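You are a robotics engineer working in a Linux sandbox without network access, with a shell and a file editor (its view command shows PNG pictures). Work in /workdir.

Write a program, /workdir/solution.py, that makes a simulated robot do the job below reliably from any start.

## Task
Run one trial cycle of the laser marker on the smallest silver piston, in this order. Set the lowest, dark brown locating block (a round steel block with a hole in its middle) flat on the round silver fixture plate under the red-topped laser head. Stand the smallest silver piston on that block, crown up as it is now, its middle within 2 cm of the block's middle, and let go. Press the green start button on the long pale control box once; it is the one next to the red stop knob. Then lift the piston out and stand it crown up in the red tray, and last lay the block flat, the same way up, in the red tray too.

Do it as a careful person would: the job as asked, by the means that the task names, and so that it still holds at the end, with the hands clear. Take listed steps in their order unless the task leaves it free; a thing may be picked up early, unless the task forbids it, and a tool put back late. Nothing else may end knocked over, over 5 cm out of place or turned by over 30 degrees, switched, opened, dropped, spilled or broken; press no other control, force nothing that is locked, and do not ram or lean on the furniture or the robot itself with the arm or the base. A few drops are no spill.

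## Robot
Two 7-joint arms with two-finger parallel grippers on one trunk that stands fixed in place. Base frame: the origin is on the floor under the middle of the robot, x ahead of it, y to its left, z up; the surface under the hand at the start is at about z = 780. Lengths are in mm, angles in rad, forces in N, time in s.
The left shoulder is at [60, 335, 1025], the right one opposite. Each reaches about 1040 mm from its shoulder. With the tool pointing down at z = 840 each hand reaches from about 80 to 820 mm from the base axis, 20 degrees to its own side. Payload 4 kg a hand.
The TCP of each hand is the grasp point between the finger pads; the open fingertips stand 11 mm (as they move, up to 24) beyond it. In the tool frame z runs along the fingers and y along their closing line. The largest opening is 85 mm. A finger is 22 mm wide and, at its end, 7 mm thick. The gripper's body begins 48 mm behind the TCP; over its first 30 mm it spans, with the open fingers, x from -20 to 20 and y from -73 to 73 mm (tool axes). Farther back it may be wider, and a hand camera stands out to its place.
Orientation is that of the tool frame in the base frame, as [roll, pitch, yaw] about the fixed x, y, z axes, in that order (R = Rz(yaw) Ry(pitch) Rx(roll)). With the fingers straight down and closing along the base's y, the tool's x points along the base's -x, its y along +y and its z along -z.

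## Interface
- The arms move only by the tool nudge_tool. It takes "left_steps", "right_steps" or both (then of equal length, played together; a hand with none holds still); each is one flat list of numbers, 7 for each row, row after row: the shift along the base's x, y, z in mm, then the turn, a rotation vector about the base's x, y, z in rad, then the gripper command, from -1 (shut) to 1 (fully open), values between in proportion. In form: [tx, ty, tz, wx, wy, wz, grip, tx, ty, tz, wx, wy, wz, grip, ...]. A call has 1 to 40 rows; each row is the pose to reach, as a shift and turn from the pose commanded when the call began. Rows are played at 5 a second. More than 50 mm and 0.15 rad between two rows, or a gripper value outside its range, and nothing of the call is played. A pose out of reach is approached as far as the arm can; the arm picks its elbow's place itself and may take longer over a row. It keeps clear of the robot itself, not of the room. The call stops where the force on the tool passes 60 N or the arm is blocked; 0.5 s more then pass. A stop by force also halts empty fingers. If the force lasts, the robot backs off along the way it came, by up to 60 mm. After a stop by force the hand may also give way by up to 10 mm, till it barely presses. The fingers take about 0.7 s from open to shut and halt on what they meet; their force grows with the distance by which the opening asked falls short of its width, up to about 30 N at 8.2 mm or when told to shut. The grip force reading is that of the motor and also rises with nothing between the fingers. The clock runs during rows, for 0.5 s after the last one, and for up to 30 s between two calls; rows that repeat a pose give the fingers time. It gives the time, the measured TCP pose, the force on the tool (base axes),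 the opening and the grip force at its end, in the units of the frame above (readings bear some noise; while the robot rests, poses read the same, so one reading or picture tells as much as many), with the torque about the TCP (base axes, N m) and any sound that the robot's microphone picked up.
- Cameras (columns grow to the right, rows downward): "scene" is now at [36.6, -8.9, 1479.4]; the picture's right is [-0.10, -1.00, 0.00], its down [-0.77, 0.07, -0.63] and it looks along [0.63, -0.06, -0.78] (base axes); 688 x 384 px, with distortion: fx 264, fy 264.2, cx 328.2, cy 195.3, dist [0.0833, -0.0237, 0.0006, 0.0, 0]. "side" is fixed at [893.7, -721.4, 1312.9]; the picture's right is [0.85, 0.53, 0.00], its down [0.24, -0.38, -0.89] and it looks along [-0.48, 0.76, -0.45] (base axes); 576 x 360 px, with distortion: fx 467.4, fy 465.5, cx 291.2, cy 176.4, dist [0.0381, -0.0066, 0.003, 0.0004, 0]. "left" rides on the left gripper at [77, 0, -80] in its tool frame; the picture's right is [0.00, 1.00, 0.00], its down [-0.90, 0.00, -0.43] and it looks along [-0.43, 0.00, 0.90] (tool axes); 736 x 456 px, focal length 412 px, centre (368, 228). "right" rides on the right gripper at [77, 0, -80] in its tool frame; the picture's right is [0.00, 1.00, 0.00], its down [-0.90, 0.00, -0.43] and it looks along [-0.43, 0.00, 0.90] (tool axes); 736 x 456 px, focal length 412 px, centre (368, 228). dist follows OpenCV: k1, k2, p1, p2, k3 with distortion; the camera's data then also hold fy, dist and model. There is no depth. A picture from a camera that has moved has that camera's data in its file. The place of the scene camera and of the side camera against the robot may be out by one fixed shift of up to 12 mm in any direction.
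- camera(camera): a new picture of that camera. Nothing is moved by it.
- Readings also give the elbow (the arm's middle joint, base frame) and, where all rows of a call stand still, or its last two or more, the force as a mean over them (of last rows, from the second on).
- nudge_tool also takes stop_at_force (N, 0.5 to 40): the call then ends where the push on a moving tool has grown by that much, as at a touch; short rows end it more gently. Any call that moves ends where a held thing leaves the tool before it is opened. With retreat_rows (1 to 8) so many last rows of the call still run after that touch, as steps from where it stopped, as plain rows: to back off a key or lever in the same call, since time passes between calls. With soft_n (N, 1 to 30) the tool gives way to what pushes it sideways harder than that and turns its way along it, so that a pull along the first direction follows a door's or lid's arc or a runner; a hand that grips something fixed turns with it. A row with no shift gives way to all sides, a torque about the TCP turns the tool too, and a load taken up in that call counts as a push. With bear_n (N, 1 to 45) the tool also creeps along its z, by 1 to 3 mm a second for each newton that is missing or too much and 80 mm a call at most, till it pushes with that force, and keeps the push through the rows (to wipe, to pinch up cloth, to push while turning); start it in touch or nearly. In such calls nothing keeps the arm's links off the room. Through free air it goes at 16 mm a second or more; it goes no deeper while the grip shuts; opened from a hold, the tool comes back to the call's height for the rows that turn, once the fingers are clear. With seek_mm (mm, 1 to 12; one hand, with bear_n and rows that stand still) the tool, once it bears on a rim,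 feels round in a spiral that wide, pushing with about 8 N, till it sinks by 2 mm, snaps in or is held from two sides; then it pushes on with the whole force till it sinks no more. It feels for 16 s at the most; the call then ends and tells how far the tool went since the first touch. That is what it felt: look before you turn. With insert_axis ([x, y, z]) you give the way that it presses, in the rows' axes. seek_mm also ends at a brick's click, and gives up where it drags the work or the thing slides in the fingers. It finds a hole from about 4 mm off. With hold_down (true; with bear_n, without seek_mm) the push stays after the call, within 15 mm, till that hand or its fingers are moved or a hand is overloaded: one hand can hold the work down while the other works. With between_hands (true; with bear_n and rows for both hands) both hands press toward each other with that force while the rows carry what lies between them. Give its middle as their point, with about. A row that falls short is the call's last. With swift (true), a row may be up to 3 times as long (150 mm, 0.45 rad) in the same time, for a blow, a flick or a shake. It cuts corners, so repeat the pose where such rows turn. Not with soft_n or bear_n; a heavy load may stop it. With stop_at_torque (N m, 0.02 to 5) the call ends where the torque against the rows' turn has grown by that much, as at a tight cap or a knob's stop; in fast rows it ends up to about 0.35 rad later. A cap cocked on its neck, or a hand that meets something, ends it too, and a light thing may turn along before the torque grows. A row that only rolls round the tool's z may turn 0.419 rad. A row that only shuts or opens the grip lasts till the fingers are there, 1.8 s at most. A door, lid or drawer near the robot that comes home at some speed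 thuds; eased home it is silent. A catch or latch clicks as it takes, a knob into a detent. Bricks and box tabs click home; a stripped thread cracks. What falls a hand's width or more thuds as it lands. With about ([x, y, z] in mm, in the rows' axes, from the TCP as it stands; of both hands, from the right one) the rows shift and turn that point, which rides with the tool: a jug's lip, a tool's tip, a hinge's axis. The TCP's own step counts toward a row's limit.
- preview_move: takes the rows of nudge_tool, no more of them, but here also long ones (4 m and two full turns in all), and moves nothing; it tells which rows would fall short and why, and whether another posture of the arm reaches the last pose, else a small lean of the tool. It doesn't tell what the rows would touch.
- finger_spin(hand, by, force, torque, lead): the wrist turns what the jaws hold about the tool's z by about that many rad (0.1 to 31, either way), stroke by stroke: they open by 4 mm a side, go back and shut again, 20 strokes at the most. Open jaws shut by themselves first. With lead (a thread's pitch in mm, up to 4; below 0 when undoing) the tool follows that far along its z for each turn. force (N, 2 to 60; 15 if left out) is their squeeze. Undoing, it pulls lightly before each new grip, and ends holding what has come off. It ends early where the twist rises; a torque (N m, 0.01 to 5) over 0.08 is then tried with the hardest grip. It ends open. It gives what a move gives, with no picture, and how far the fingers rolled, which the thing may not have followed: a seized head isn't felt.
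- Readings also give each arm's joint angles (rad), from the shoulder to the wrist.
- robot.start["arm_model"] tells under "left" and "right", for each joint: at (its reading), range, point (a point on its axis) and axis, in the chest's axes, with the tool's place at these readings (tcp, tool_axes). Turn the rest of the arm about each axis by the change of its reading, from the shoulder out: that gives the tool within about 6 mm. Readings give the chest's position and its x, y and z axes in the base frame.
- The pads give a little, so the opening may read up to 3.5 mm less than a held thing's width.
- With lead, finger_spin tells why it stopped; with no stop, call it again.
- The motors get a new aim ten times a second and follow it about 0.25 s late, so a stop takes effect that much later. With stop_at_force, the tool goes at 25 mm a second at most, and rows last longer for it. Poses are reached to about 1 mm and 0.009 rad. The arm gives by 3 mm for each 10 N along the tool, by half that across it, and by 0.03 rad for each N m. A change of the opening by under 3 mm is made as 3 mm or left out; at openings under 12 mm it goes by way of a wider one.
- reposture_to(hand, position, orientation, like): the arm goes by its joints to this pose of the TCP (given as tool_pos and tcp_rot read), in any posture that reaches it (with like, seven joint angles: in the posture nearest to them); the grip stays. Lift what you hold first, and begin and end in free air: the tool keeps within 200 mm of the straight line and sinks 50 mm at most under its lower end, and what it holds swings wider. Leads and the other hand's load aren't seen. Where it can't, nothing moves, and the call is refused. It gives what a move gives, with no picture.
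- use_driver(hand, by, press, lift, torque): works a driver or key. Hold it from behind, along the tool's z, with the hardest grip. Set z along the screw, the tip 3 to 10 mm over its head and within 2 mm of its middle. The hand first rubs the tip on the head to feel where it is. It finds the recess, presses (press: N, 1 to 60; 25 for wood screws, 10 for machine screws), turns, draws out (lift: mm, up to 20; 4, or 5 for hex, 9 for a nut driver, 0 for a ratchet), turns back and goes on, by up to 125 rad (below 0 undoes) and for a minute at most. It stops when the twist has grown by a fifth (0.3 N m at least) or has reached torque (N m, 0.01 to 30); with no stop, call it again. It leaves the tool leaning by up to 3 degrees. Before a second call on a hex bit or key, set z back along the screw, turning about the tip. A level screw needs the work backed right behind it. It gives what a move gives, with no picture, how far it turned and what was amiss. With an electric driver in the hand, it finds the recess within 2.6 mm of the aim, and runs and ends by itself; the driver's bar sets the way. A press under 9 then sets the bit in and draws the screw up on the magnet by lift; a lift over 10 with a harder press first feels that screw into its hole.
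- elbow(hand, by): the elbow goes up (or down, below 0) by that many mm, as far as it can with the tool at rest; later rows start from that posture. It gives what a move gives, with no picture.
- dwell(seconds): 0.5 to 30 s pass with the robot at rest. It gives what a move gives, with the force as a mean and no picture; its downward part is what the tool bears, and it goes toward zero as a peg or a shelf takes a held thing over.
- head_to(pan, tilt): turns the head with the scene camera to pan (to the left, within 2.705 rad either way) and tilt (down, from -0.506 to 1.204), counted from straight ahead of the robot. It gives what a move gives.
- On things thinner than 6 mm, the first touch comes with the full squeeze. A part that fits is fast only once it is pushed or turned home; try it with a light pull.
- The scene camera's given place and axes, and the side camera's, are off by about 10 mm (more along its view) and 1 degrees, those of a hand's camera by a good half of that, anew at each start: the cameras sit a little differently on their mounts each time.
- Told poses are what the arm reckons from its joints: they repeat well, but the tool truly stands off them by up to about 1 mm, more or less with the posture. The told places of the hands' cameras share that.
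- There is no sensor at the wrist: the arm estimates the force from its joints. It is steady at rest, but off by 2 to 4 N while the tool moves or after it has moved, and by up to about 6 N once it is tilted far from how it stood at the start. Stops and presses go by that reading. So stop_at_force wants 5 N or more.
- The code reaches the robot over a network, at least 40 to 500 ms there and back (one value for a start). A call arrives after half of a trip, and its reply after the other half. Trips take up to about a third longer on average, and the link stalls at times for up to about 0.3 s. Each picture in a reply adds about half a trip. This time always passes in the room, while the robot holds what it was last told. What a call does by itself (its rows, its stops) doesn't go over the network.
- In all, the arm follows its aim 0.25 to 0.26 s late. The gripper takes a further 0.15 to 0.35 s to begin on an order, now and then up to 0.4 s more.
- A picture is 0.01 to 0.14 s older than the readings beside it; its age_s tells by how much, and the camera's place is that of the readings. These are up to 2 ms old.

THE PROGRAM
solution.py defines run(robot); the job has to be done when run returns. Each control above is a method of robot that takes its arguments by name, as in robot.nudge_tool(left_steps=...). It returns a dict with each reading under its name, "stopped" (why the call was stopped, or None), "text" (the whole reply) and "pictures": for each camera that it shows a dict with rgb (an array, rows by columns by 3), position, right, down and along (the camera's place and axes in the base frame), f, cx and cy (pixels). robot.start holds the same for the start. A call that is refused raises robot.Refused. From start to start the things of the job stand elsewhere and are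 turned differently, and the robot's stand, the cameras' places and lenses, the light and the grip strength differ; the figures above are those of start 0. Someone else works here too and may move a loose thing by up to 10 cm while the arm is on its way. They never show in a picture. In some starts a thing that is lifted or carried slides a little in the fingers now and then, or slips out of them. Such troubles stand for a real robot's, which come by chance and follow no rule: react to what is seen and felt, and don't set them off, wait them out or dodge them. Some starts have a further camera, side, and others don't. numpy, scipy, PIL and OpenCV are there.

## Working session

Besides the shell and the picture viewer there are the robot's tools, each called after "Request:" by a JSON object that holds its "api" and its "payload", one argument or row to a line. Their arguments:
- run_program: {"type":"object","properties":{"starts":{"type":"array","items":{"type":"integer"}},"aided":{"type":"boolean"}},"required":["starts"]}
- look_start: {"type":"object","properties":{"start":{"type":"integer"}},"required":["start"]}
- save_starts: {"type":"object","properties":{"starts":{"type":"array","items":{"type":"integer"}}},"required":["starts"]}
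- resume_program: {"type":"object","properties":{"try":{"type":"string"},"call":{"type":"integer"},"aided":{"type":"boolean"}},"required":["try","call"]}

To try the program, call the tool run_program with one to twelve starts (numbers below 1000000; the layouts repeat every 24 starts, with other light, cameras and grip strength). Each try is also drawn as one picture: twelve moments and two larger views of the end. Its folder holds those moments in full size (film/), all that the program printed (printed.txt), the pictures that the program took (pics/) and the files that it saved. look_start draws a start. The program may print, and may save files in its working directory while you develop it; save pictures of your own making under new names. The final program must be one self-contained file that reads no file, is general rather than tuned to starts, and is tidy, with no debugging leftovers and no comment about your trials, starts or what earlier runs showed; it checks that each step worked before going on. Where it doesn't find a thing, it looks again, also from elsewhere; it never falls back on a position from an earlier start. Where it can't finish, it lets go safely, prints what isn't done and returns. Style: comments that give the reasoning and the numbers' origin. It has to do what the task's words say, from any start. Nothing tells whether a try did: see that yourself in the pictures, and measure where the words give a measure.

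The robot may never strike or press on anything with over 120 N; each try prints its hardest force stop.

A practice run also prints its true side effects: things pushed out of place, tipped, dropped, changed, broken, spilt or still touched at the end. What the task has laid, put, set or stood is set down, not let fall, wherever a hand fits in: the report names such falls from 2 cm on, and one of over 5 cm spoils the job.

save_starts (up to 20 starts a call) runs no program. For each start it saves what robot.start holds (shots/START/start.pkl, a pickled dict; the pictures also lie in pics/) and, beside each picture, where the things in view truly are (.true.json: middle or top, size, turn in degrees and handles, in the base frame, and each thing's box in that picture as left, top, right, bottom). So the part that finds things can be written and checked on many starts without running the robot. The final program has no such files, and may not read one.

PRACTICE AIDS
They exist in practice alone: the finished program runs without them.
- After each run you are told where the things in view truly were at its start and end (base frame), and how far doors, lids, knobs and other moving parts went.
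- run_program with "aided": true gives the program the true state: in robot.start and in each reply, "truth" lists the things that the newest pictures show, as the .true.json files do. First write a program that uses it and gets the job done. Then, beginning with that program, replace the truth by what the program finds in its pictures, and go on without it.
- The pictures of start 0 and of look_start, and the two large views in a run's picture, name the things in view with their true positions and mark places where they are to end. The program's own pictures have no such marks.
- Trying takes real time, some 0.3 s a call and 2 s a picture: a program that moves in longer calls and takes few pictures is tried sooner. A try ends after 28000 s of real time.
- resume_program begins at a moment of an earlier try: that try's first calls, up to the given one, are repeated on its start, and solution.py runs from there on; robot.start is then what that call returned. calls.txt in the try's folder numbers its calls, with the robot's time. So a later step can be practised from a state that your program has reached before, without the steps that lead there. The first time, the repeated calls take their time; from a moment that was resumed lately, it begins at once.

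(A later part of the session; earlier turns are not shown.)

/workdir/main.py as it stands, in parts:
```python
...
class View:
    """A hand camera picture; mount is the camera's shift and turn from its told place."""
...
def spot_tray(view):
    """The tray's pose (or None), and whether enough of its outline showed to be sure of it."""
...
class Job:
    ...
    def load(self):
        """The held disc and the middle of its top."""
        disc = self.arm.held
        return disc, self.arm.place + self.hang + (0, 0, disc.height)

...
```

Request:
{"api": "run_program", "payload": {
  "starts": [120,121,122,123,124,125,126,127,128,129,130,131],
  "aided": false
}}

```text
start 120: the program ran to its end; ended at 360 s after 261 calls; force stops 0; side effects: none; picture: runs/016_start120/film.png
truly, at the start (base frame, mm): low dark locating block middle [349.0, 178.0, 797.0], turned 35.0 degrees; marking fixture top [791.0, 306.0, 781.0], turned -90.0 degrees; small silver piston middle [532.0, 183.0, 804.0], turned -132.0 degrees; green start button middle [588.0, -275.0, 826.0], slid to -0.0 (shut 0.0, open 2.0); reject tray top [402.0, -247.0, 784.0], turned 175.0 degrees; red reject tray middle [402.0, -247.0, 802.0], turned 175.0 degrees; red stop knob middle [588.0, -341.0, 852.0], slid to 0.0 (shut 0.0, open 7.0); extractor switch middle [585.0, -408.0, 834.0], turned to 40.0 degrees (shut -40.0, open 40.0); grade dial middle [585.0, -472.0, 834.0], turned to -45.0 degrees (shut -45.0, open 45.0); dark piston middle [707.0, -37.0, 822.0], turned 28.0 degrees; computer mouse middle [735.0, -300.0, 802.0], turned -78.0 degrees
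truly, at the end (base frame, mm): low dark locating block middle [459.0, -252.0, 801.0], turned 78.0 degrees; marking fixture top [791.0, 306.0, 781.0], turned -90.0 degrees; small silver piston middle [369.0, -245.0, 808.0], turned 142.0 degrees; green start button middle [588.0, -275.0, 826.0], slid to -0.0 (shut 0.0, open 2.0); reject tray top [402.0, -247.0, 784.0], turned 175.0 degrees; dark piston middle [707.0, -37.0, 822.0], turned 28.0 degrees; dark piston middle [734.0, 84.0, 822.0], turned -75.0 degrees; red reject tray middle [402.0, -247.0, 802.0], turned 175.0 degrees; dark piston middle [831.0, -10.0, 822.0], turned 10.0 degrees; red stop knob middle [588.0, -341.0, 852.0], slid to 0.0 (shut 0.0, open 7.0)
truly, parts that move: green start button slides from 0 (shut) to 2 (open) mm: -0 at the start, -0 to 2.3 on the way, -0 at the end; red stop knob slides from 0 (shut) to 7 (open) mm: 0 at the start, 0 to 0 on the way, 0 at the end; extractor switch turns from -40 (shut) to 40 (open) degrees: 40 at the start, 40 to 40 on the way, 40 at the end; grade dial turns from -45 (shut) to 45 (open) degrees: -45 at the start, -45 to -45 on the way, -45 at the end; laser head slides from 0 (shut) to 60 (open) mm: -0 at the start, -0 to -0 on the way, -0 at the end; blue reset button slides from 0 (shut) to 2 (open) mm: -0 at the start, -0 to -0 on the way, -0 at the end; power button slides from 0 (shut) to 2 (open) mm: -0 at the start, -0 to -0 on the way, -0 at the end; keyboard drawer slides from 0 (shut) to 240 (open) mm: 0 at the start, 0 to 0 on the way, 0 at the end
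The trial cycle is done.

start 121: the program ran to its end; ended at 417 s after 319 calls; force stops 0; side effects: none; picture: runs/016_start121/film.png
truly, at the start (base frame, mm): low dark locating block middle [259.0, 177.0, 797.0], turned 59.0 degrees; marking fixture top [741.0, 356.0, 781.0], turned -90.0 degrees; small silver piston middle [481.0, 447.0, 804.0], turned 48.0 degrees; green start button middle [538.0, -225.0, 826.0], slid to -0.0 (shut 0.0, open 2.0); reject tray top [276.0, -103.0, 784.0], turned 99.0 degrees; red stop knob middle [538.0, -291.0, 852.0], slid to 0.0 (shut 0.0, open 7.0); dark piston middle [657.0, 13.0, 822.0], turned 28.0 degrees; red reject tray middle [276.0, -103.0, 802.0], turned 99.0 degrees; extractor switch middle [535.0, -358.0, 834.0], turned to 40.0 degrees (shut -40.0, open 40.0); computer mouse middle [685.0, -250.0, 802.0], turned -78.0 degrees; dark piston middle [684.0, 134.0, 822.0], turned -75.0 degrees; grade dial middle [535.0, -422.0, 834.0], turned to -45.0 degrees (shut -45.0, open 45.0); blue mouse mat middle [725.0, -207.0, 781.0], turned -78.0 degrees; silver piston middle [783.0, -140.0, 821.0], turned -30.0 degrees; dark piston middle [781.0, 40.0, 822.0], turned 10.0 degrees
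truly, at the end (base frame, mm): low dark locating block middle [270.0, -59.0, 801.0], turned 89.0 degrees; marking fixture top [741.0, 356.0, 781.0], turned -90.0 degrees; small silver piston middle [284.0, -148.0, 808.0], turned 34.0 degrees; green start button middle [538.0, -225.0, 826.0], slid to -0.0 (shut 0.0, open 2.0); reject tray top [276.0, -103.0, 784.0], turned 99.0 degrees; dark piston middle [657.0, 13.0, 822.0], turned 28.0 degrees; dark piston middle [684.0, 134.0, 822.0], turned -75.0 degrees; red reject tray middle [276.0, -103.0, 802.0], turned 99.0 degrees; dark piston middle [781.0, 40.0, 822.0], turned 10.0 degrees; red stop knob middle [538.0, -291.0, 852.0], slid to 0.0 (shut 0.0, open 7.0); silver piston middle [783.0, -140.0, 821.0], turned -30.0 degrees; computer mouse middle [685.0, -250.0, 802.0], turned -78.0 degrees; blue mouse mat middle [725.0, -207.0, 781.0], turned -78.0 degrees; big silver piston middle [857.0, -69.0, 828.0], turned -123.0 degrees; route card middle [867.0, 44.0, 784.0], its own corners [[822.0, 93.0, 784.0], [840.0, -17.0, 784.0], [911.0, -6.0, 784.0], [893.0, 105.0, 784.0]], 100% lying open; extractor switch middle [535.0, -358.0, 834.0], turned to 40.0 degrees (shut -40.0, open 40.0)
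truly, parts that move: green start button slides from 0 (shut) to 2 (open) mm: -0 at the start, -0 to 2.5 on the way, -0 at the end; red stop knob slides from 0 (shut) to 7 (open) mm: 0 at the start, 0 to 0 on the way, 0 at the end; extractor switch turns from -40 (shut) to 40 (open) degrees: 40 at the start, 40 to 40 on the way, 40 at the end; grade dial turns from -45 (shut) to 45 (open) degrees: -45 at the start, -45 to -45 on the way, -45 at the end; laser head slides from 0 (shut) to 60 (open) mm: -0 at the start, -0 to -0 on the way, -0 at the end; blue reset button slides from 0 (shut) to 2 (open) mm: -0 at the start, -0 to -0 on the way, -0 at the end; bench scale tare button slides from 0 (shut) to 2 (open) mm: -0 at the start, -0 to -0 on the way, -0 at the end; power button slides from 0 (shut) to 2 (open) mm: -0 at the start, -0 to -0 on the way, -0 at the end
The trial cycle is done.

start 122: the program ran to its end; ended at 321 s after 263 calls; force stops 0; side effects: none; picture: runs/016_start122/film.png
truly, at the start (base frame, mm): low dark locating block middle [264.0, 204.0, 797.0], turned -31.0 degrees; marking fixture top [741.0, 306.0, 781.0], turned -90.0 degrees; small silver piston middle [466.0, 77.0, 804.0], turned -76.0 degrees; green start button middle [538.0, -275.0, 826.0], slid to -0.0 (shut 0.0, open 2.0); reject tray top [320.0, -163.0, 784.0], turned -125.0 degrees; red stop knob middle [538.0, -341.0, 852.0], slid to 0.0 (shut 0.0, open 7.0); red reject tray middle [320.0, -163.0, 802.0], turned -125.0 degrees; extractor switch middle [535.0, -407.0, 834.0], turned to 40.0 degrees (shut -40.0, open 40.0); grade dial middle [535.0, -472.0, 834.0], turned to -45.0 degrees (shut -45.0, open 45.0); dark piston middle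 [657.0, -37.0, 822.0], turned 28.0 degrees
truly, at the end (base frame, mm): low dark locating block middle [346.0, -127.0, 801.0], turned 53.0 degrees; marking fixture top [741.0, 306.0, 781.0], turned -90.0 degrees; small silver piston middle [297.0, -198.0, 808.0], turned -94.0 degrees; green start button middle [538.0, -275.0, 826.0], slid to -0.0 (shut 0.0, open 2.0); reject tray top [320.0, -163.0, 784.0], turned -125.0 degrees; dark piston middle [657.0, -37.0, 822.0], turned 28.0 degrees; dark piston middle [684.0, 84.0, 822.0], turned -75.0 degrees; red reject tray middle [320.0, -163.0, 802.0], turned -125.0 degrees; dark piston middle [781.0, -10.0, 822.0], turned 10.0 degrees; red stop knob middle [538.0, -341.0, 852.0], slid to 0.0 (shut 0.0, open 7.0); silver piston middle [783.0, -190.0, 821.0], turned -30.0 degrees; route card middle [866.0, -6.0, 784.0], its own corners [[822.0, 44.0, 784.0], [840.0, -67.0, 784.0], [911.0, -56.0, 784.0], [893.0, 55.0, 784.0]], 100% lying open
truly, parts that move: green start button slides from 0 (shut) to 2 (open) mm: -0 at the start, -0 to 2.5 on the way, -0 at the end; red stop knob slides from 0 (shut) to 7 (open) mm: 0 at the start, 0 to 0 on the way, 0 at the end; extractor switch turns from -40 (shut) to 40 (open) degrees: 40 at the start, 40 to 40 on the way, 40 at the end; grade dial turns from -45 (shut) to 45 (open) degrees: -45 at the start, -45 to -45 on the way, -45 at the end; laser head slides from 0 (shut) to 60 (open) mm: -0 at the start, -0 to -0 on the way, -0 at the end; blue reset button slides from 0 (shut) to 2 (open) mm: -0 at the start, -0 to -0 on the way, -0 at the end; power button slides from 0 (shut) to 2 (open) mm: -0 at the start, -0 to -0 on the way, -0 at the end; bench scale tare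 button slides from 0 (shut) to 2 (open) mm: -0 at the start, -0 to -0 on the way, -0 at the end
The trial cycle is done.

start 123: the program ran to its end; ended at 330 s after 274 calls; force stops 0; side effects: none; picture: runs/016_start123/film.png
truly, at the start (base frame, mm): low dark locating block middle [300.0, 151.0, 797.0], turned -31.0 degrees; marking fixture top [741.0, 256.0, 781.0], turned -90.0 degrees; small silver piston middle [418.0, 146.0, 804.0], turned -37.0 degrees; green start button middle [538.0, -325.0, 826.0], slid to -0.0 (shut 0.0, open 2.0); reject tray top [387.0, -233.0, 784.0], turned 146.0 degrees; red reject tray middle [387.0, -233.0, 802.0], turned 146.0 degrees; red stop knob middle [538.0, -391.0, 852.0], slid to 0.0 (shut 0.0, open 7.0); dark piston middle [657.0, -87.0, 822.0], turned 28.0 degrees; extractor switch middle [535.0, -458.0, 834.0], turned to 40.0 degrees (shut -40.0, open 40.0); dark piston middle [684.0, 34.0, 822.0], turned -75.0 degrees; computer mouse middle [685.0, -350.0, 802.0], turned -78.0 degrees; grade dial middle [535.0, -522.0, 834.0], turned to -45.0 degrees (shut -45.0, open 45.0)
truly, at the end (base frame, mm): low dark locating block middle [346.0, -203.0, 801.0], turned 40.0 degrees; marking fixture top [741.0, 256.0, 781.0], turned -90.0 degrees; small silver piston middle [432.0, -260.0, 808.0], turned -70.0 degrees; green start button middle [538.0, -325.0, 826.0], slid to -0.0 (shut 0.0, open 2.0); reject tray top [382.0, -234.0, 784.0], turned 148.0 degrees; dark piston middle [684.0, 34.0, 822.0], turned -75.0 degrees; dark piston middle [657.0, -87.0, 822.0], turned 28.0 degrees; dark piston middle [781.0, -60.0, 822.0], turned 10.0 degrees; red reject tray middle [382.0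, -234.0, 802.0], turned 148.0 degrees; blue reset button middle [538.0, -581.0, 826.0], slid to -0.0 (shut 0.0, open 2.0); grade dial middle [535.0, -522.0, 834.0], turned to -45.0 degrees (shut -45.0, open 45.0)
truly, parts that move: green start button slides from 0 (shut) to 2 (open) mm: -0 at the start, -0 to 2.5 on the way, -0 at the end; red stop knob slides from 0 (shut) to 7 (open) mm: 0 at the start, 0 to 0 on the way, 0 at the end; extractor switch turns from -40 (shut) to 40 (open) degrees: 40 at the start, 40 to 40 on the way, 40 at the end; grade dial turns from -45 (shut) to 45 (open) degrees: -45 at the start, -45 to -45 on the way, -45 at the end; blue reset button slides from 0 (shut) to 2 (open) mm: -0 at the start, -0 to -0 on the way, -0 at the end; laser head slides from 0 (shut) to 60 (open) mm: -0 at the start, -0 to -0 on the way, -0 at the end; power button slides from 0 (shut) to 2 (open) mm: -0 at the start, -0 to -0 on the way, -0 at the end; bench scale tare button slides from 0 (shut) to 2 (open) mm: -0 at the start, -0 to -0 on the way, -0 at the end
The trial cycle is done.

start 124: the program ran to its end; ended at 300 s after 250 calls; force stops 0; side effects: none; picture: runs/016_start124/film.png
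truly, at the start (base frame, mm): low dark locating block middle [492.0, 221.0, 797.0], turned 167.0 degrees; marking fixture top [741.0, 306.0, 781.0], turned -90.0 degrees; small silver piston middle [299.0, 203.0, 804.0], turned -54.0 degrees; green start button middle [538.0, -275.0, 826.0], slid to -0.0 (shut 0.0, open 2.0); reject tray top [403.0, -221.0, 784.0], turned -141.0 degrees; red reject tray middle [403.0, -221.0, 802.0], turned -141.0 degrees; red stop knob middle [538.0, -341.0, 852.0], slid to 0.0 (shut 0.0, open 7.0); dark piston middle [657.0, -37.0, 822.0], turned 28.0 degrees; extractor switch middle [535.0, -408.0, 834.0], turned to 40.0 degrees (shut -40.0, open 40.0); computer mouse middle [685.0, -300.0, 802.0], turned -78.0 degrees; grade dial middle [535.0, -472.0, 834.0], turned to -45.0 degrees (shut -45.0, open 45.0); dark piston middle [684.0, 84.0, 822.0], turned -75.0 degrees; blue mouse mat middle [725.0, -257.0, 781.0], turned -78.0 degrees
truly, at the end (base frame, mm): low dark locating block middle [448.0, -187.0, 801.0], turned 156.0 degrees; marking fixture top [741.0, 306.0, 781.0], turned -90.0 degrees; small silver piston middle [377.0, -242.0, 808.0], turned -12.0 degrees; green start button middle [538.0, -275.0, 826.0], slid to -0.0 (shut 0.0, open 2.0); reject tray top [405.0, -220.0, 784.0], turned -141.0 degrees; dark piston middle [657.0, -37.0, 822.0], turned 28.0 degrees; dark piston middle [684.0, 84.0, 822.0], turned -75.0 degrees; dark piston middle [781.0, -10.0, 822.0], turned 10.0 degrees; red reject tray middle [405.0, -220.0, 802.0], turned -141.0 degrees; red stop knob middle [538.0, -341.0, 852.0], slid to 0.0 (shut 0.0, open 7.0); silver piston middle [783.0, -190.0, 821.0], turned -30.0 degrees; route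 card middle [866.0, -6.0, 784.0], its own corners [[822.0, 43.0, 784.0], [840.0, -67.0, 784.0], [911.0, -56.0, 784.0], [893.0, 55.0, 784.0]], 100% lying open
truly, parts that move: green start button slides from 0 (shut) to 2 (open) mm: -0 at the start, -0 to 2.5 on the way, -0 at the end; red stop knob slides from 0 (shut) to 7 (open) mm: 0 at the start, 0 to 0 on the way, 0 at the end; extractor switch turns from -40 (shut) to 40 (open) degrees: 40 at the start, 40 to 40 on the way, 40 at the end; grade dial turns from -45 (shut) to 45 (open) degrees: -45 at the start, -45 to -45 on the way, -45 at the end; laser head slides from 0 (shut) to 60 (open) mm: -0 at the start, -0 to -0 on the way, -0 at the end; blue reset button slides from 0 (shut) to 2 (open) mm: -0 at the start, -0 to -0 on the way, -0 at the end; bench scale tare button slides from 0 (shut) to 2 (open) mm: -0 at the start, -0 to -0 on the way, -0 at the end; power button slides from 0 (shut) to 2 (open) mm: -0 at the start, -0 to -0 on the way, -0 at the end
The trial cycle is done.

start 125: the program ran to its end; ended at 389 s after 252 calls; force stops 0; side effects: none; picture: runs/016_start125/film.png
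truly, at the start (base frame, mm): low dark locating block middle [467.0, 229.0, 797.0], turned -75.0 degrees; marking fixture top [741.0, 256.0, 781.0], turned -90.0 degrees; small silver piston middle [267.0, 114.0, 804.0], turned -102.0 degrees; green start button middle [538.0, -325.0, 826.0], slid to -0.0 (shut 0.0, open 2.0); reject tray top [327.0, -63.0, 784.0], turned 120.0 degrees; red reject tray middle [327.0, -63.0, 802.0], turned 120.0 degrees; red stop knob middle [538.0, -391.0, 852.0], slid to 0.0 (shut 0.0, open 7.0); dark piston middle [657.0, -87.0, 822.0], turned 28.0 degrees; dark piston middle [684.0, 34.0, 822.0], turned -75.0 degrees; extractor switch middle [535.0, -458.0, 834.0], turned to 40.0 degrees (shut -40.0, open 40.0)
truly, at the end (base frame, mm): low dark locating block middle [305.0, -25.0, 801.0], turned 180.0 degrees; marking fixture top [741.0, 256.0, 781.0], turned -90.0 degrees; small silver piston middle [348.0, -99.0, 808.0], turned -125.0 degrees; green start button middle [538.0, -325.0, 826.0], slid to -0.0 (shut 0.0, open 2.0); reject tray top [327.0, -63.0, 784.0], turned 120.0 degrees; dark piston middle [684.0, 34.0, 822.0], turned -75.0 degrees; red reject tray middle [327.0, -63.0, 802.0], turned 120.0 degrees; dark piston middle [657.0, -87.0, 822.0], turned 28.0 degrees; dark piston middle [781.0, -60.0, 822.0], turned 10.0 degrees; blue reset button middle [538.0, -581.0, 826.0], slid to -0.0 (shut 0.0, open 2.0); grade dial middle [535.0, -522.0, 834.0], turned to -45.0 degrees (shut -45.0, open 45.0)
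truly, parts that move: green start button slides from 0 (shut) to 2 (open) mm: -0 at the start, -0 to 2.5 on the way, -0 at the end; red stop knob slides from 0 (shut) to 7 (open) mm: 0 at the start, 0 to 0 on the way, 0 at the end; extractor switch turns from -40 (shut) to 40 (open) degrees: 40 at the start, 40 to 40 on the way, 40 at the end; blue reset button slides from 0 (shut) to 2 (open) mm: -0 at the start, -0 to -0 on the way, -0 at the end; grade dial turns from -45 (shut) to 45 (open) degrees: -45 at the start, -45 to -45 on the way, -45 at the end; laser head slides from 0 (shut) to 60 (open) mm: -0 at the start, -0 to -0 on the way, -0 at the end; power button slides from 0 (shut) to 2 (open) mm: -0 at the start, -0 to -0 on the way, -0 at the end; bench scale tare button slides from 0 (shut) to 2 (open) mm: -0 at the start, -0 to -0 on the way, -0 at the end
The trial cycle is done.

start 126: the program ran to its end; ended at 351 s after 265 calls; force stops 0; side effects: none; picture: runs/016_start126/film.png
truly, at the start (base frame, mm): low dark locating block middle [483.0, -167.0, 797.0], turned 95.0 degrees; marking fixture top [741.0, 256.0, 781.0], turned -90.0 degrees; small silver piston middle [361.0, 140.0, 804.0], turned 143.0 degrees; green start button middle [538.0, -325.0, 826.0], slid to -0.0 (shut 0.0, open 2.0); reject tray top [363.0, -407.0, 784.0], turned -113.0 degrees; red stop knob middle [538.0, -391.0, 852.0], slid to 0.0 (shut 0.0, open 7.0); extractor switch middle [535.0, -457.0, 834.0], turned to 40.0 degrees (shut -40.0, open 40.0); red reject tray middle [363.0, -407.0, 802.0], turned -113.0 degrees; grade dial middle [535.0, -522.0, 834.0], turned to -45.0 degrees (shut -45.0, open 45.0); computer mouse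 middle [685.0, -350.0, 802.0], turned -78.0 degrees; dark piston middle [657.0, -87.0, 822.0], turned 28.0 degrees; blue mouse mat middle [725.0, -306.0, 781.0], turned -77.0 degrees; blue reset button middle [538.0, -581.0, 826.0], slid to -0.0 (shut 0.0, open 2.0); silver piston middle [783.0, -240.0, 821.0], turned -30.0 degrees; small cleaning brush middle [640.0, -550.0, 797.0], turned -90.0 degrees
truly, at the end (base frame, mm): low dark locating block middle [384.0, -362.0, 801.0], turned 34.0 degrees; marking fixture top [741.0, 256.0, 781.0], turned -90.0 degrees; small silver piston middle [348.0, -444.0, 808.0], turned -167.0 degrees; green start button middle [538.0, -325.0, 826.0], slid to -0.0 (shut 0.0, open 2.0); reject tray top [363.0, -407.0, 784.0], turned -113.0 degrees; dark piston middle [684.0, 34.0, 822.0], turned -75.0 degrees; dark piston middle [657.0, -87.0, 822.0], turned 28.0 degrees; dark piston middle [781.0, -60.0, 822.0], turned 10.0 degrees; blue reset button middle [538.0, -581.0, 826.0], slid to -0.0 (shut 0.0, open 2.0); grade dial middle [535.0, -522.0, 834.0], turned to -45.0 degrees (shut -45.0, open 45.0)
truly, parts that move: green start button slides from 0 (shut) to 2 (open) mm: -0 at the start, -0 to 2.5 on the way, -0 at the end; red stop knob slides from 0 (shut) to 7 (open) mm: 0 at the start, 0 to 0 on the way, 0 at the end; extractor switch turns from -40 (shut) to 40 (open) degrees: 40 at the start, 40 to 40 on the way, 40 at the end; grade dial turns from -45 (shut) to 45 (open) degrees: -45 at the start, -45 to -45 on the way, -45 at the end; blue reset button slides from 0 (shut) to 2 (open) mm: -0 at the start, -0 to -0 on the way, -0 at the end; laser head slides from 0 (shut) to 60 (open) mm: -0 at the start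, -0 to -0 on the way, -0 at the end; keyboard drawer slides from 0 (shut) to 240 (open) mm: 0 at the start, 0 to 0 on the way, 0 at the end; power button slides from 0 (shut) to 2 (open) mm: -0 at the start, -0 to -0 on the way, -0 at the end
The trial cycle is done.

start 127: the program ran to its end; ended at 402 s after 273 calls; force stops 0; side effects: none; picture: runs/016_start127/film.png
truly, at the start (base frame, mm): low dark locating block middle [424.0, -8.0, 797.0], turned -179.0 degrees; marking fixture top [741.0, 306.0, 781.0], turned -90.0 degrees; small silver piston middle [484.0, 153.0, 804.0], turned -139.0 degrees; green start button middle [538.0, -275.0, 826.0], slid to -0.0 (shut 0.0, open 2.0); reject tray top [286.0, -144.0, 784.0], turned -90.0 degrees; red stop knob middle [538.0, -341.0, 852.0], slid to 0.0 (shut 0.0, open 7.0); red reject tray middle [286.0, -144.0, 802.0], turned -90.0 degrees; dark piston middle [657.0, -37.0, 822.0], turned 28.0 degrees; dark piston middle [684.0, 84.0, 822.0], turned -75.0 degrees; extractor switch middle [535.0, -408.0, 834.0], turned to 40.0 degrees (shut -40.0, open 40.0); computer mouse middle [685.0, -300.0, 802.0], turned -78.0 degrees; grade dial middle [535.0, -472.0, 834.0], turned to -45.0 degrees (shut -45.0, open 45.0)
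truly, at the end (base frame, mm): low dark locating block middle [285.0, -100.0, 801.0], turned 150.0 degrees; marking fixture top [741.0, 306.0, 781.0], turned -90.0 degrees; small silver piston middle [286.0, -200.0, 808.0], turned -167.0 degrees; green start button middle [538.0, -275.0, 826.0], slid to -0.0 (shut 0.0, open 2.0); reject tray top [286.0, -144.0, 784.0], turned -90.0 degrees; dark piston middle [657.0, -37.0, 822.0], turned 28.0 degrees; dark piston middle [684.0, 84.0, 822.0], turned -75.0 degrees; red reject tray middle [286.0, -144.0, 802.0], turned -90.0 degrees; dark piston middle [781.0, -10.0, 822.0], turned 10.0 degrees; red stop knob middle [538.0, -341.0, 852.0], slid to 0.0 (shut 0.0, open 7.0); silver piston middle [783.0, -190.0, 821.0], turned -30.0 degrees; route card middle [866.0, -6.0, 784.0], its own corners [[822.0, 43.0, 784.0], [840.0, -67.0, 784.0], [911.0, -56.0, 784.0], [893.0, 55.0, 784.0]], 100% lying open
truly, parts that move: green start button slides from 0 (shut) to 2 (open) mm: -0 at the start, -0 to 2.5 on the way, -0 at the end; red stop knob slides from 0 (shut) to 7 (open) mm: 0 at the start, 0 to 0 on the way, 0 at the end; extractor switch turns from -40 (shut) to 40 (open) degrees: 40 at the start, 40 to 40 on the way, 40 at the end; grade dial turns from -45 (shut) to 45 (open) degrees: -45 at the start, -45 to -45 on the way, -45 at the end; laser head slides from 0 (shut) to 60 (open) mm: -0 at the start, -0 to -0 on the way, -0 at the end; blue reset button slides from 0 (shut) to 2 (open) mm: -0 at the start, -0 to -0 on the way, -0 at the end; bench scale tare button slides from 0 (shut) to 2 (open) mm: -0 at the start, -0 to -0 on the way, -0 at the end; power button slides from 0 (shut) to 2 (open) mm: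 -0 at the start, -0 to -0 on the way, -0 at the end
The trial cycle is done.

start 128: the program ran to its end; ended at 384 s after 294 calls; force stops 0; side effects: none; picture: runs/016_start128/film.png
truly, at the start (base frame, mm): low dark locating block middle [491.0, 33.0, 797.0], turned -27.0 degrees; marking fixture top [791.0, 256.0, 781.0], turned -90.0 degrees; small silver piston middle [455.0, 316.0, 804.0], turned -63.0 degrees; green start button middle [588.0, -325.0, 826.0], slid to -0.0 (shut 0.0, open 2.0); reject tray top [435.0, -185.0, 784.0], turned 149.0 degrees; red reject tray middle [435.0, -185.0, 802.0], turned 149.0 degrees; dark piston middle [734.0, 34.0, 822.0], turned -75.0 degrees; dark piston middle [707.0, -87.0, 822.0], turned 28.0 degrees
truly, at the end (base frame, mm): low dark locating block middle [389.0, -157.0, 801.0], turned -16.0 degrees; marking fixture top [791.0, 256.0, 781.0], turned -90.0 degrees; small silver piston middle [465.0, -203.0, 808.0], turned -98.0 degrees; green start button middle [588.0, -325.0, 826.0], slid to -0.0 (shut 0.0, open 2.0); reject tray top [435.0, -185.0, 784.0], turned 149.0 degrees; dark piston middle [734.0, 34.0, 822.0], turned -75.0 degrees; dark piston middle [707.0, -87.0, 822.0], turned 28.0 degrees; red reject tray middle [435.0, -185.0, 802.0], turned 149.0 degrees; dark piston middle [831.0, -60.0, 822.0], turned 10.0 degrees
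truly, parts that move: green start button slides from 0 (shut) to 2 (open) mm: -0 at the start, -0 to 2.5 on the way, -0 at the end; laser head slides from 0 (shut) to 60 (open) mm: -0 at the start, -0 to -0 on the way, -0 at the end; red stop knob slides from 0 (shut) to 7 (open) mm: 0 at the start, 0 to 0 on the way, 0 at the end; extractor switch turns from -40 (shut) to 40 (open) degrees: 40 at the start, 40 to 40 on the way, 40 at the end; grade dial turns from -45 (shut) to 45 (open) degrees: -45 at the start, -45 to -45 on the way, -45 at the end; blue reset button slides from 0 (shut) to 2 (open) mm: -0 at the start, -0 to -0 on the way, -0 at the end; bench scale tare button slides from 0 (shut) to 2 (open) mm: -0 at the start, -0 to -0 on the way, -0 at the end; power button slides from 0 (shut) to 2 (open) mm: -0 at the start, -0 to -0 on the way, -0 at the end
The trial cycle is done.

start 129: the program ran to its end; ended at 161 s after 116 calls; force stops 0; side effects: none; picture: runs/016_start129/film.png
truly, at the start (base frame, mm): low dark locating block middle [264.0, 61.0, 797.0], turned -159.0 degrees; marking fixture top [741.0, 306.0, 781.0], turned -90.0 degrees; small silver piston middle [266.0, 230.0, 804.0], turned 157.0 degrees; green start button middle [538.0, -275.0, 826.0], slid to -0.0 (shut 0.0, open 2.0); reject tray top [388.0, -144.0, 784.0], turned 163.0 degrees; red stop knob middle [538.0, -341.0, 852.0], slid to 0.0 (shut 0.0, open 7.0); red reject tray middle [388.0, -144.0, 802.0], turned 163.0 degrees; extractor switch middle [535.0, -408.0, 834.0], turned to 40.0 degrees (shut -40.0, open 40.0); grade dial middle [535.0, -472.0, 834.0], turned to -45.0 degrees (shut -45.0, open 45.0); dark piston middle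 [657.0, -37.0, 822.0], turned 28.0 degrees; computer mouse middle [685.0, -300.0, 802.0], turned -78.0 degrees
truly, at the end (base frame, mm): low dark locating block middle [264.0, 61.0, 797.0], turned -159.0 degrees; marking fixture top [741.0, 306.0, 781.0], turned -90.0 degrees; small silver piston middle [266.0, 230.0, 804.0], turned 157.0 degrees; green start button middle [538.0, -275.0, 826.0], slid to -0.0 (shut 0.0, open 2.0); reject tray top [388.0, -144.0, 784.0], turned 163.0 degrees; dark piston middle [657.0, -37.0, 822.0], turned 28.0 degrees; dark piston middle [684.0, 84.0, 822.0], turned -75.0 degrees; red reject tray middle [388.0, -144.0, 802.0], turned 163.0 degrees; dark piston middle [781.0, -10.0, 822.0], turned 10.0 degrees; red stop knob middle [538.0, -341.0, 852.0], slid to 0.0 (shut 0.0, open 7.0); silver piston middle [783.0, -190.0, 821.0], turned -30.0 degrees; route card middle [866.0, -6.0, 784.0], its own corners [[822.0, 43.0, 784.0], [840.0, -67.0, 784.0], [911.0, -56.0, 784.0], [893.0, 55.0, 784.0]], 100% lying open
truly, parts that move: green start button slides from 0 (shut) to 2 (open) mm: -0 at the start, -0 to -0 on the way, -0 at the end; red stop knob slides from 0 (shut) to 7 (open) mm: 0 at the start, 0 to 0 on the way, 0 at the end; extractor switch turns from -40 (shut) to 40 (open) degrees: 40 at the start, 40 to 40 on the way, 40 at the end; grade dial turns from -45 (shut) to 45 (open) degrees: -45 at the start, -45 to -45 on the way, -45 at the end; laser head slides from 0 (shut) to 60 (open) mm: -0 at the start, -0 to -0 on the way, -0 at the end; blue reset button slides from 0 (shut) to 2 (open) mm: -0 at the start, -0 to -0 on the way, -0 at the end; keyboard drawer slides from 0 (shut) to 240 (open) mm: 0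 at the start, 0 to 0 on the way, 0 at the end
Stopped: the red tray was not found
Not done: find the things, check the tray, block to the fixture, piston to the fixture, press start, piston to the tray, block to the tray

start 130: the program ran to its end; ended at 580 s after 369 calls; force stops 0; side effects: none; picture: runs/016_start130/film.png
truly, at the start (base frame, mm): low dark locating block middle [463.0, 228.0, 797.0], turned -27.0 degrees; marking fixture top [741.0, 356.0, 781.0], turned -90.0 degrees; small silver piston middle [312.0, 363.0, 804.0], turned 93.0 degrees; green start button middle [538.0, -225.0, 826.0], slid to -0.0 (shut 0.0, open 2.0); reject tray top [399.0, -61.0, 784.0], turned -107.0 degrees; red stop knob middle [538.0, -291.0, 852.0], slid to 0.0 (shut 0.0, open 7.0); red reject tray middle [399.0, -61.0, 802.0], turned -107.0 degrees; extractor switch middle [535.0, -358.0, 834.0], turned to 40.0 degrees (shut -40.0, open 40.0); dark piston middle [657.0, 13.0, 822.0], turned 28.0 degrees; dark piston middle [684.0, 134.0, 822.0], turned -75.0 degrees; computer mouse middle [685.0, -250.0, 802.0], turned -78.0 degrees; grade dial middle [535.0, -422.0, 834.0], turned to -45.0 degrees (shut -45.0, open 45.0); blue mouse mat middle [725.0, -207.0, 781.0], turned -78.0 degrees; silver piston middle [783.0, -140.0, 821.0], turned -30.0 degrees
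truly, at the end (base frame, mm): low dark locating block middle [416.0, -9.0, 801.0], turned -82.0 degrees; marking fixture top [741.0, 356.0, 781.0], turned -90.0 degrees; small silver piston middle [388.0, -96.0, 808.0], turned -104.0 degrees; green start button middle [538.0, -225.0, 826.0], slid to -0.0 (shut 0.0, open 2.0); reject tray top [399.0, -61.0, 784.0], turned -107.0 degrees; dark piston middle [657.0, 13.0, 822.0], turned 28.0 degrees; red reject tray middle [399.0, -61.0, 802.0], turned -107.0 degrees; dark piston middle [684.0, 134.0, 822.0], turned -75.0 degrees; dark piston middle [781.0, 40.0, 822.0], turned 10.0 degrees; red stop knob middle [538.0, -291.0, 852.0], slid to 0.0 (shut 0.0, open 7.0); silver piston middle [783.0, -140.0, 821.0], turned -30.0 degrees; computer mouse middle [685.0, -250.0, 802.0], turned -78.0 degrees; blue mouse mat middle [725.0, -207.0, 781.0], turned -78.0 degrees; big silver piston middle [857.0, -69.0, 828.0], turned -123.0 degrees; route card middle [867.0, 44.0, 784.0], its own corners [[822.0, 93.0, 784.0], [840.0, -17.0, 784.0], [911.0, -6.0, 784.0], [893.0, 105.0, 784.0]], 100% lying open; extractor switch middle [535.0, -358.0, 834.0], turned to 40.0 degrees (shut -40.0, open 40.0)
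truly, parts that move: green start button slides from 0 (shut) to 2 (open) mm: -0 at the start, -0 to 2.5 on the way, -0 at the end; red stop knob slides from 0 (shut) to 7 (open) mm: 0 at the start, 0 to 0 on the way, 0 at the end; extractor switch turns from -40 (shut) to 40 (open) degrees: 40 at the start, 40 to 40 on the way, 40 at the end; grade dial turns from -45 (shut) to 45 (open) degrees: -45 at the start, -45 to -45 on the way, -45 at the end; laser head slides from 0 (shut) to 60 (open) mm: -0 at the start, -0 to -0 on the way, -0 at the end; blue reset button slides from 0 (shut) to 2 (open) mm: -0 at the start, -0 to -0 on the way, -0 at the end; bench scale tare button slides from 0 (shut) to 2 (open) mm: -0 at the start, -0 to -0 on the way, -0 at the end; power button slides from 0 (shut) to 2 (open) mm: -0 at the start, -0 to -0 on the way, -0 at the end
The trial cycle is done.

start 131: the program ran to its end; ended at 401 s after 261 calls; force stops 0; side effects: none; picture: runs/016_start131/film.png
truly, at the start (base frame, mm): low dark locating block middle [258.0, 169.0, 797.0], turned -7.0 degrees; marking fixture top [741.0, 306.0, 781.0], turned -90.0 degrees; small silver piston middle [370.0, 51.0, 804.0], turned 56.0 degrees; green start button middle [538.0, -275.0, 826.0], slid to -0.0 (shut 0.0, open 2.0); reject tray top [325.0, -208.0, 784.0], turned -53.0 degrees; red reject tray middle [325.0, -208.0, 802.0], turned -53.0 degrees; dark piston middle [684.0, 84.0, 822.0], turned -75.0 degrees; dark piston middle [657.0, -37.0, 822.0], turned 28.0 degrees; red stop knob middle [538.0, -341.0, 852.0], slid to 0.0 (shut 0.0, open 7.0)
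truly, at the end (base frame, mm): low dark locating block middle [296.0, -169.0, 801.0], turned 62.0 degrees; marking fixture top [741.0, 306.0, 781.0], turned -90.0 degrees; small silver piston middle [350.0, -238.0, 808.0], turned 5.0 degrees; green start button middle [538.0, -275.0, 826.0], slid to -0.0 (shut 0.0, open 2.0); reject tray top [325.0, -208.0, 784.0], turned -53.0 degrees; dark piston middle [657.0, -37.0, 822.0], turned 28.0 degrees; dark piston middle [684.0, 84.0, 822.0], turned -75.0 degrees; dark piston middle [781.0, -10.0, 822.0], turned 10.0 degrees; red reject tray middle [325.0, -208.0, 802.0], turned -53.0 degrees; red stop knob middle [538.0, -341.0, 852.0], slid to 0.0 (shut 0.0, open 7.0); silver piston middle [783.0, -190.0, 821.0], turned -30.0 degrees; route card middle [866.0, -6.0, 784.0], its own corners [[822.0, 43.0, 784.0], [840.0, -67.0, 784.0], [911.0, -56.0, 784.0], [893.0, 55.0, 784.0]], 100% lying open
truly, parts that move: green start button slides from 0 (shut) to 2 (open) mm: -0 at the start, -0 to 2.5 on the way, -0 at the end; red stop knob slides from 0 (shut) to 7 (open) mm: 0 at the start, 0 to 0 on the way, 0 at the end; laser head slides from 0 (shut) to 60 (open) mm: -0 at the start, -0 to -0 on the way, -0 at the end; extractor switch turns from -40 (shut) to 40 (open) degrees: 40 at the start, 40 to 40 on the way, 40 at the end; grade dial turns from -45 (shut) to 45 (open) degrees: -45 at the start, -45 to -45 on the way, -45 at the end; blue reset button slides from 0 (shut) to 2 (open) mm: -0 at the start, -0 to -0 on the way, -0 at the end; bench scale tare button slides from 0 (shut) to 2 (open) mm: -0 at the start, -0 to -0 on the way, -0 at the end; power button slides from 0 (shut) to 2 (open) mm: -0 at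 the start, -0 to -0 on the way, -0 at the end
The trial cycle is done.
```

View /workdir/runs/016_start129/film.png

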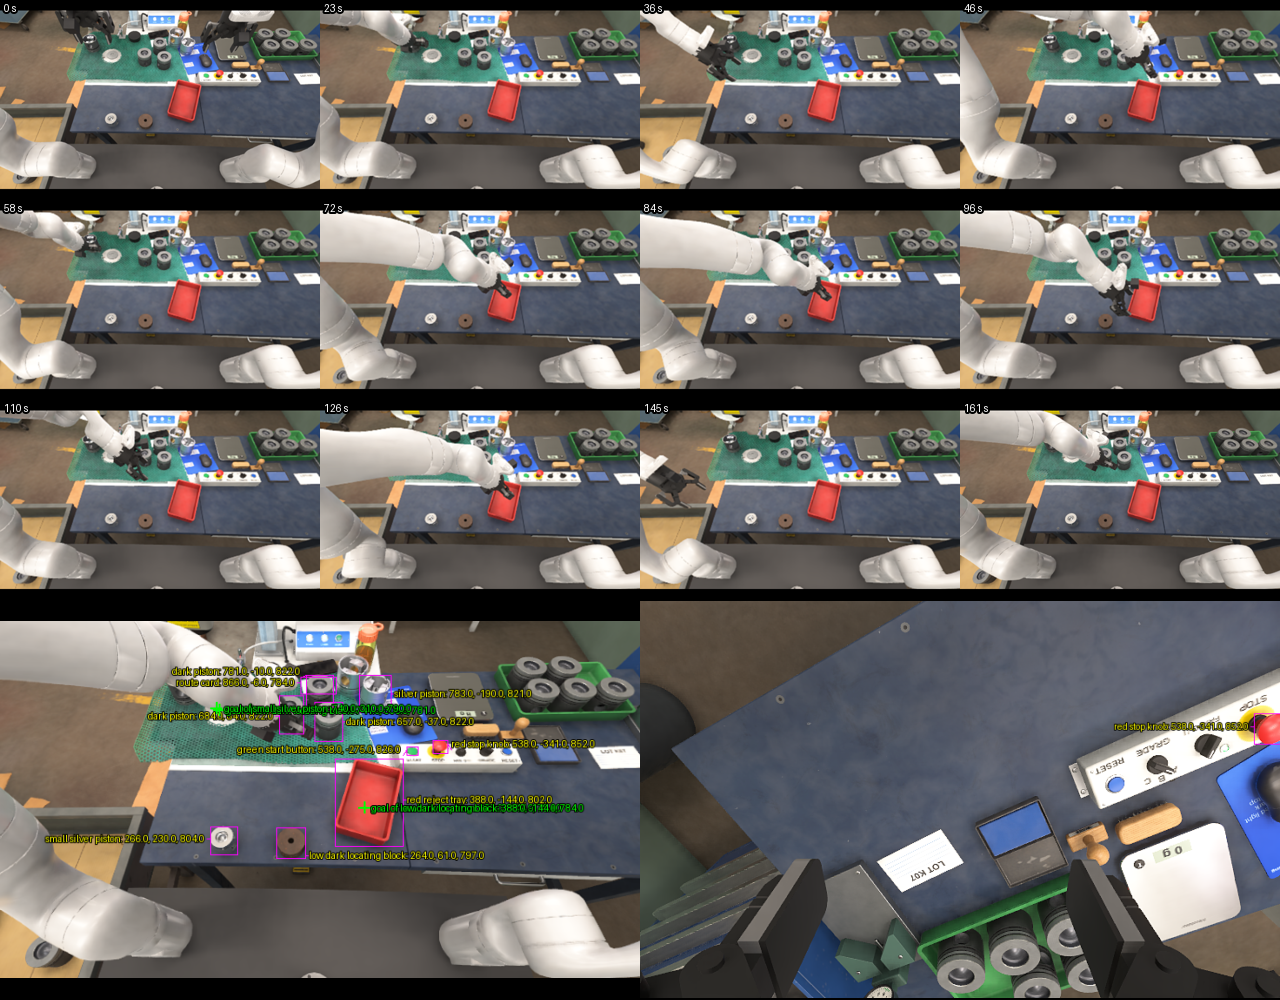

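```bash
cd /workdir && ls runs/016_start129 runs/016_start129/pics | head -120; cat mont.py; cat ttray2.py; cat data.py
```

```text
runs/016_start129:
calls.txt
film
film.png
pics
printed.txt
solution.py

runs/016_start129/pics:
000_left.json
000_left.png
000_right.json
000_right.png
000_scene.json
000_scene.png
000_side.json
000_side.png
005_left.json
005_left.png
008_left.json
008_left.png
011_left.json
011_left.png
014_left.json
014_left.png
016_left.json
016_left.png
020_left.json
020_left.png
023_left.json
023_left.png
025_left.json
025_left.png
027_left.json
027_left.png
030_left.json
030_left.png
032_left.json
032_left.png
034_left.json
034_left.png
036_left.json
036_left.png
039_left.json
039_left.png
041_left.json
041_left.png
044_left.json
044_left.png
046_left.json
046_left.png
048_left.json
048_left.png
050_left.json
050_left.png
053_left.json
053_left.png
055_left.json
055_left.png
057_left.json
057_left.png
059_left.json
059_left.png
062_left.json
062_left.png
064_left.json
064_left.png
066_left.json
066_left.png
068_left.json
068_left.png
071_left.json
071_left.png
073_left.json
073_left.png
075_left.json
075_left.png
077_left.json
077_left.png
080_left.json
080_left.png
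082_left.json
082_left.png
084_left.json
084_left.png
087_left.json
087_left.png
089_left.json
089_left.png
091_left.json
091_left.png
093_left.json
093_left.png
096_left.json
096_left.png
098_left.json
098_left.png
100_left.json
100_left.png
102_left.json
102_left.png
105_left.json
105_left.png
107_left.json
107_left.png
110_left.json
110_left.png
112_left.json
112_left.png
114_left.json
114_left.png
116_left.json
116_left.png
119_left.json
119_left.png
121_left.json
121_left.png
123_left.json
123_left.png
126_left.json
import sys, cv2, numpy as np, os
def mont(files,out,cols=3,w=640):
    ims=[]
    for f in files:
        im=cv2.imread(f) if isinstance(f,str) else f
        im=cv2.resize(im,(w,int(w*456/736)),interpolation=cv2.INTER_AREA if im.shape[1]>w else cv2.INTER_CUBIC)
        if isinstance(f,str): cv2.putText(im,'/'.join([f.split('/')[-3][-12:],os.path.basename(f)[:-4]]) if f.count('/')>=2 else f,(5,16),0,0.5,(0,255,255),1)
        ims.append(im)
    while len(ims)%cols: ims.append(np.zeros_like(ims[0]))
    cv2.imwrite(out,np.vstack([np.hstack(ims[i:i+cols]) for i in range(0,len(ims),cols)]))
if __name__=='__main__':
    mont(sys.argv[3:],'/workdir/pics/a.png',int(sys.argv[1]),int(sys.argv[2]))
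from per import *
import per
from data import *
M=pickle.load(open('mounts.pkl','rb'))
D=[]
for n,L in logs():
    for i,e in enumerate(L):
        t=e['tag']
        if e['cam']!='left' or not t.startswith(('survey','over tray s','in tray')): continue
        T=tops(e); v=View(e['pic'],M[n])
        if 'tray' not in T: continue
        mask = is_red(cv2.GaussianBlur(v.rgb, (0, 0), 1)).astype(np.uint8)
        if mask.sum()<9000: continue
        uv = max(cv2.findContours(mask, cv2.RETR_EXTERNAL, cv2.CHAIN_APPROX_NONE)[0], key=cv2.contourArea)[::3, 0]
        uv = uv[((uv > 2) & (uv < np.array(mask.shape[::-1]) - 3)).all(axis=1) & ~behind_hand(uv, e['held'])]
        D.append(([v.on_plane(uv,825-d) for d in (0,22,45)],T['tray'][[0,1,3]]))
def res(p):
    per.TRAY_HALF[:]=p[:2]; per.CORNER[0]=p[2]
    return np.concatenate([np.min([tray_gap(xy,t)+p[3]*k/2 for k,xy in enumerate(l)],axis=0) for l,t in D])
s=least_squares(res,[113,68,12,6],loss='cauchy',f_scale=1); print(s.x,np.median(np.abs(s.fun)))
import pickle, glob, numpy as np, cv2
BL='low dark locating block'; PI='small silver piston'; TR='red reject tray'
def logs(pat='00[45]_*'):
    for d in sorted(glob.glob(f'/workdir/runs/{pat}/log.pkl')):
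        yield d.split('/')[-2], pickle.load(open(d,'rb'))
def tops(e):
    o={}
    for t in e['truth']:
        n=t['name']
        if n in (BL,PI): o['block' if n==BL else 'piston']=np.array(t['centre'])+[0,0,17 if n==BL else 24]
        if n=='marking fixture': o['plate']=np.array(t['top'])+[0,0,6]
        if n=='green start button': o['button']=np.array(t['handles'][0])
        if n==TR: o['tray']=np.array([*t['centre'][:2],825,np.radians(t['yaw'])])
    return o
```

```bash
cd /workdir && cat > t12.py <<'EOF'
import sys, glob, json, numpy as np, cv2
from PIL import Image
import main as m
def pic(f):
    j=json.load(open(f[:-4]+'.json')); j['rgb']=np.array(Image.open(f).convert('RGB')); return j
if __name__=='__main__':
    for f in sorted(glob.glob(sys.argv[1]+'/pics/*_left.png')):
        p=pic(f); v=m.View(p,np.zeros(6))
        t,s=m.spot_tray(v)
        print(f[-12:],np.round(p['position']),None if t is None else np.round(t,2),s)
EOF
cat runs/016_start129/pics/039_left.json; echo; python t12.py runs/016_start129; python mont.py 3 490 runs/016_start129/pics/0{14,16,44,46,48,50}_left.png
```

```text
{"position": [623.3, 311.7, 1101.0], "right": [-0.0015, -1.0, 0.0026], "down": [-0.9823, 0.0011, -0.1874], "along": [0.1874, -0.0029, -0.9823], "f": 412.5, "cx": 368.0, "cy": 228.0, "age_s": 0.09}
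000_left.png [ 330.  217. 1244.] [ 394.67 -150.22    2.85] False
005_left.png [ 534.  305. 1102.] None False
008_left.png [ 601.  311. 1101.] None False
011_left.png [ 402.  456. 1121.] None False
014_left.png [ 410.  254. 1121.] None False
016_left.png [ 411.   46. 1132.] [ 394.15 -142.69    2.85] True
020_left.png [ 424. -143. 1140.] [ 388.35 -143.07    2.87] True
023_left.png [ 625.  312. 1076.] None False
025_left.png [ 624.  311. 1077.] None False
027_left.png [ 623.  311. 1127.] None False
030_left.png [ 624.  366. 1050.] None False
032_left.png [ 624.  312. 1007.] None False
034_left.png [ 624.  309. 1006.] None False
036_left.png [ 624.  255. 1051.] None False
039_left.png [ 623.  312. 1101.] None False
041_left.png [ 275.  243. 1051.] None False
044_left.png [ 369. -105. 1092.] [ 387.09 -141.55    2.86] True
046_left.png [ 369. -106. 1121.] [ 387.65 -141.47    2.86] True
048_left.png [ 367. -107. 1152.] [ 388.19 -141.42    2.86] True
050_left.png [ 425. -143. 1141.] [ 387.36 -142.43    2.87] True
053_left.png [ 363. -104. 1090.] [ 387.69 -141.59    2.86] True
055_left.png [ 369. -108. 1123.] [ 388.33 -141.61    2.86] True
057_left.png [ 368. -105. 1151.] [ 387.93 -141.48    2.86] True
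059_left.png [ 492. -231. 1110.] [ 444.05 -112.69    1.29] False
062_left.png [ 357. -105. 1090.] [ 386.43 -141.09    2.86] True
064_left.png [ 369. -107. 1121.] [ 387.89 -141.21    2.86] True
066_left.png [ 368. -107. 1152.] [ 388.42 -141.59    2.86] True
068_left.png [ 385. -275. 1121.] [ 413.39 -151.37    2.87] False
071_left.png [ 375. -104. 1092.] [ 387.56 -141.55    2.86] True
073_left.png [ 369. -107. 1121.] [ 387.97 -141.49    2.86] True
075_left.png [ 368. -107. 1151.] [ 388.08 -141.75    2.86] True
077_left.png [ 268.  -54. 1101.] [ 390.29 -139.91    2.86] True
080_left.png [ 360. -112. 1091.] [ 387.43 -141.18    2.86] True
082_left.png [ 369. -106. 1122.] [ 388.93 -141.93    2.86] True
084_left.png [ 369. -107. 1151.] [ 388.53 -141.25    2.86] True
087_left.png [ 493.   12. 1111.] [ 391.68 -139.95    2.87] True
089_left.png [ 357. -131. 1091.] [ 386.45 -141.94    2.86] True
091_left.png [ 366. -115. 1122.] [ 388.01 -141.58    2.86] True
093_left.png [ 368. -106. 1152.] [ 388.81 -141.19    2.86] True
096_left.png [ 412.   45. 1132.] [ 394.47 -142.76    2.85] True
098_left.png [ 352. -111. 1091.] [ 387.32 -141.77    2.86] True
100_left.png [ 370. -107. 1121.] [ 388.09 -141.66    2.86] True
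102_left.png [ 368. -106. 1151.] [ 388.54 -141.55    2.86] True
105_left.png [ 260. -345. 1102.] None False
107_left.png [ 272.  178. 1081.] [ 337.62 -171.48    1.28] False
110_left.png [ 363. -117. 1091.] [ 387.65 -141.69    2.86] True
112_left.png [ 369. -106. 1122.] [ 388.52 -141.05    2.86] True
114_left.png [ 367. -105. 1152.] [ 388.29 -141.41    2.86] True
116_left.png [ 606.  181. 1090.] None False
119_left.png [ 410.  256. 1122.] None False
121_left.png [ 535.  305. 1101.] None False
123_left.png [ 600.  310. 1101.] None False
126_left.png [ 296.  407. 1082.] None False
128_left.png [ 402.  456. 1121.] None False
130_left.png [ 606.  441. 1091.] None False
132_left.png [ 471.  552. 1101.] None False
```

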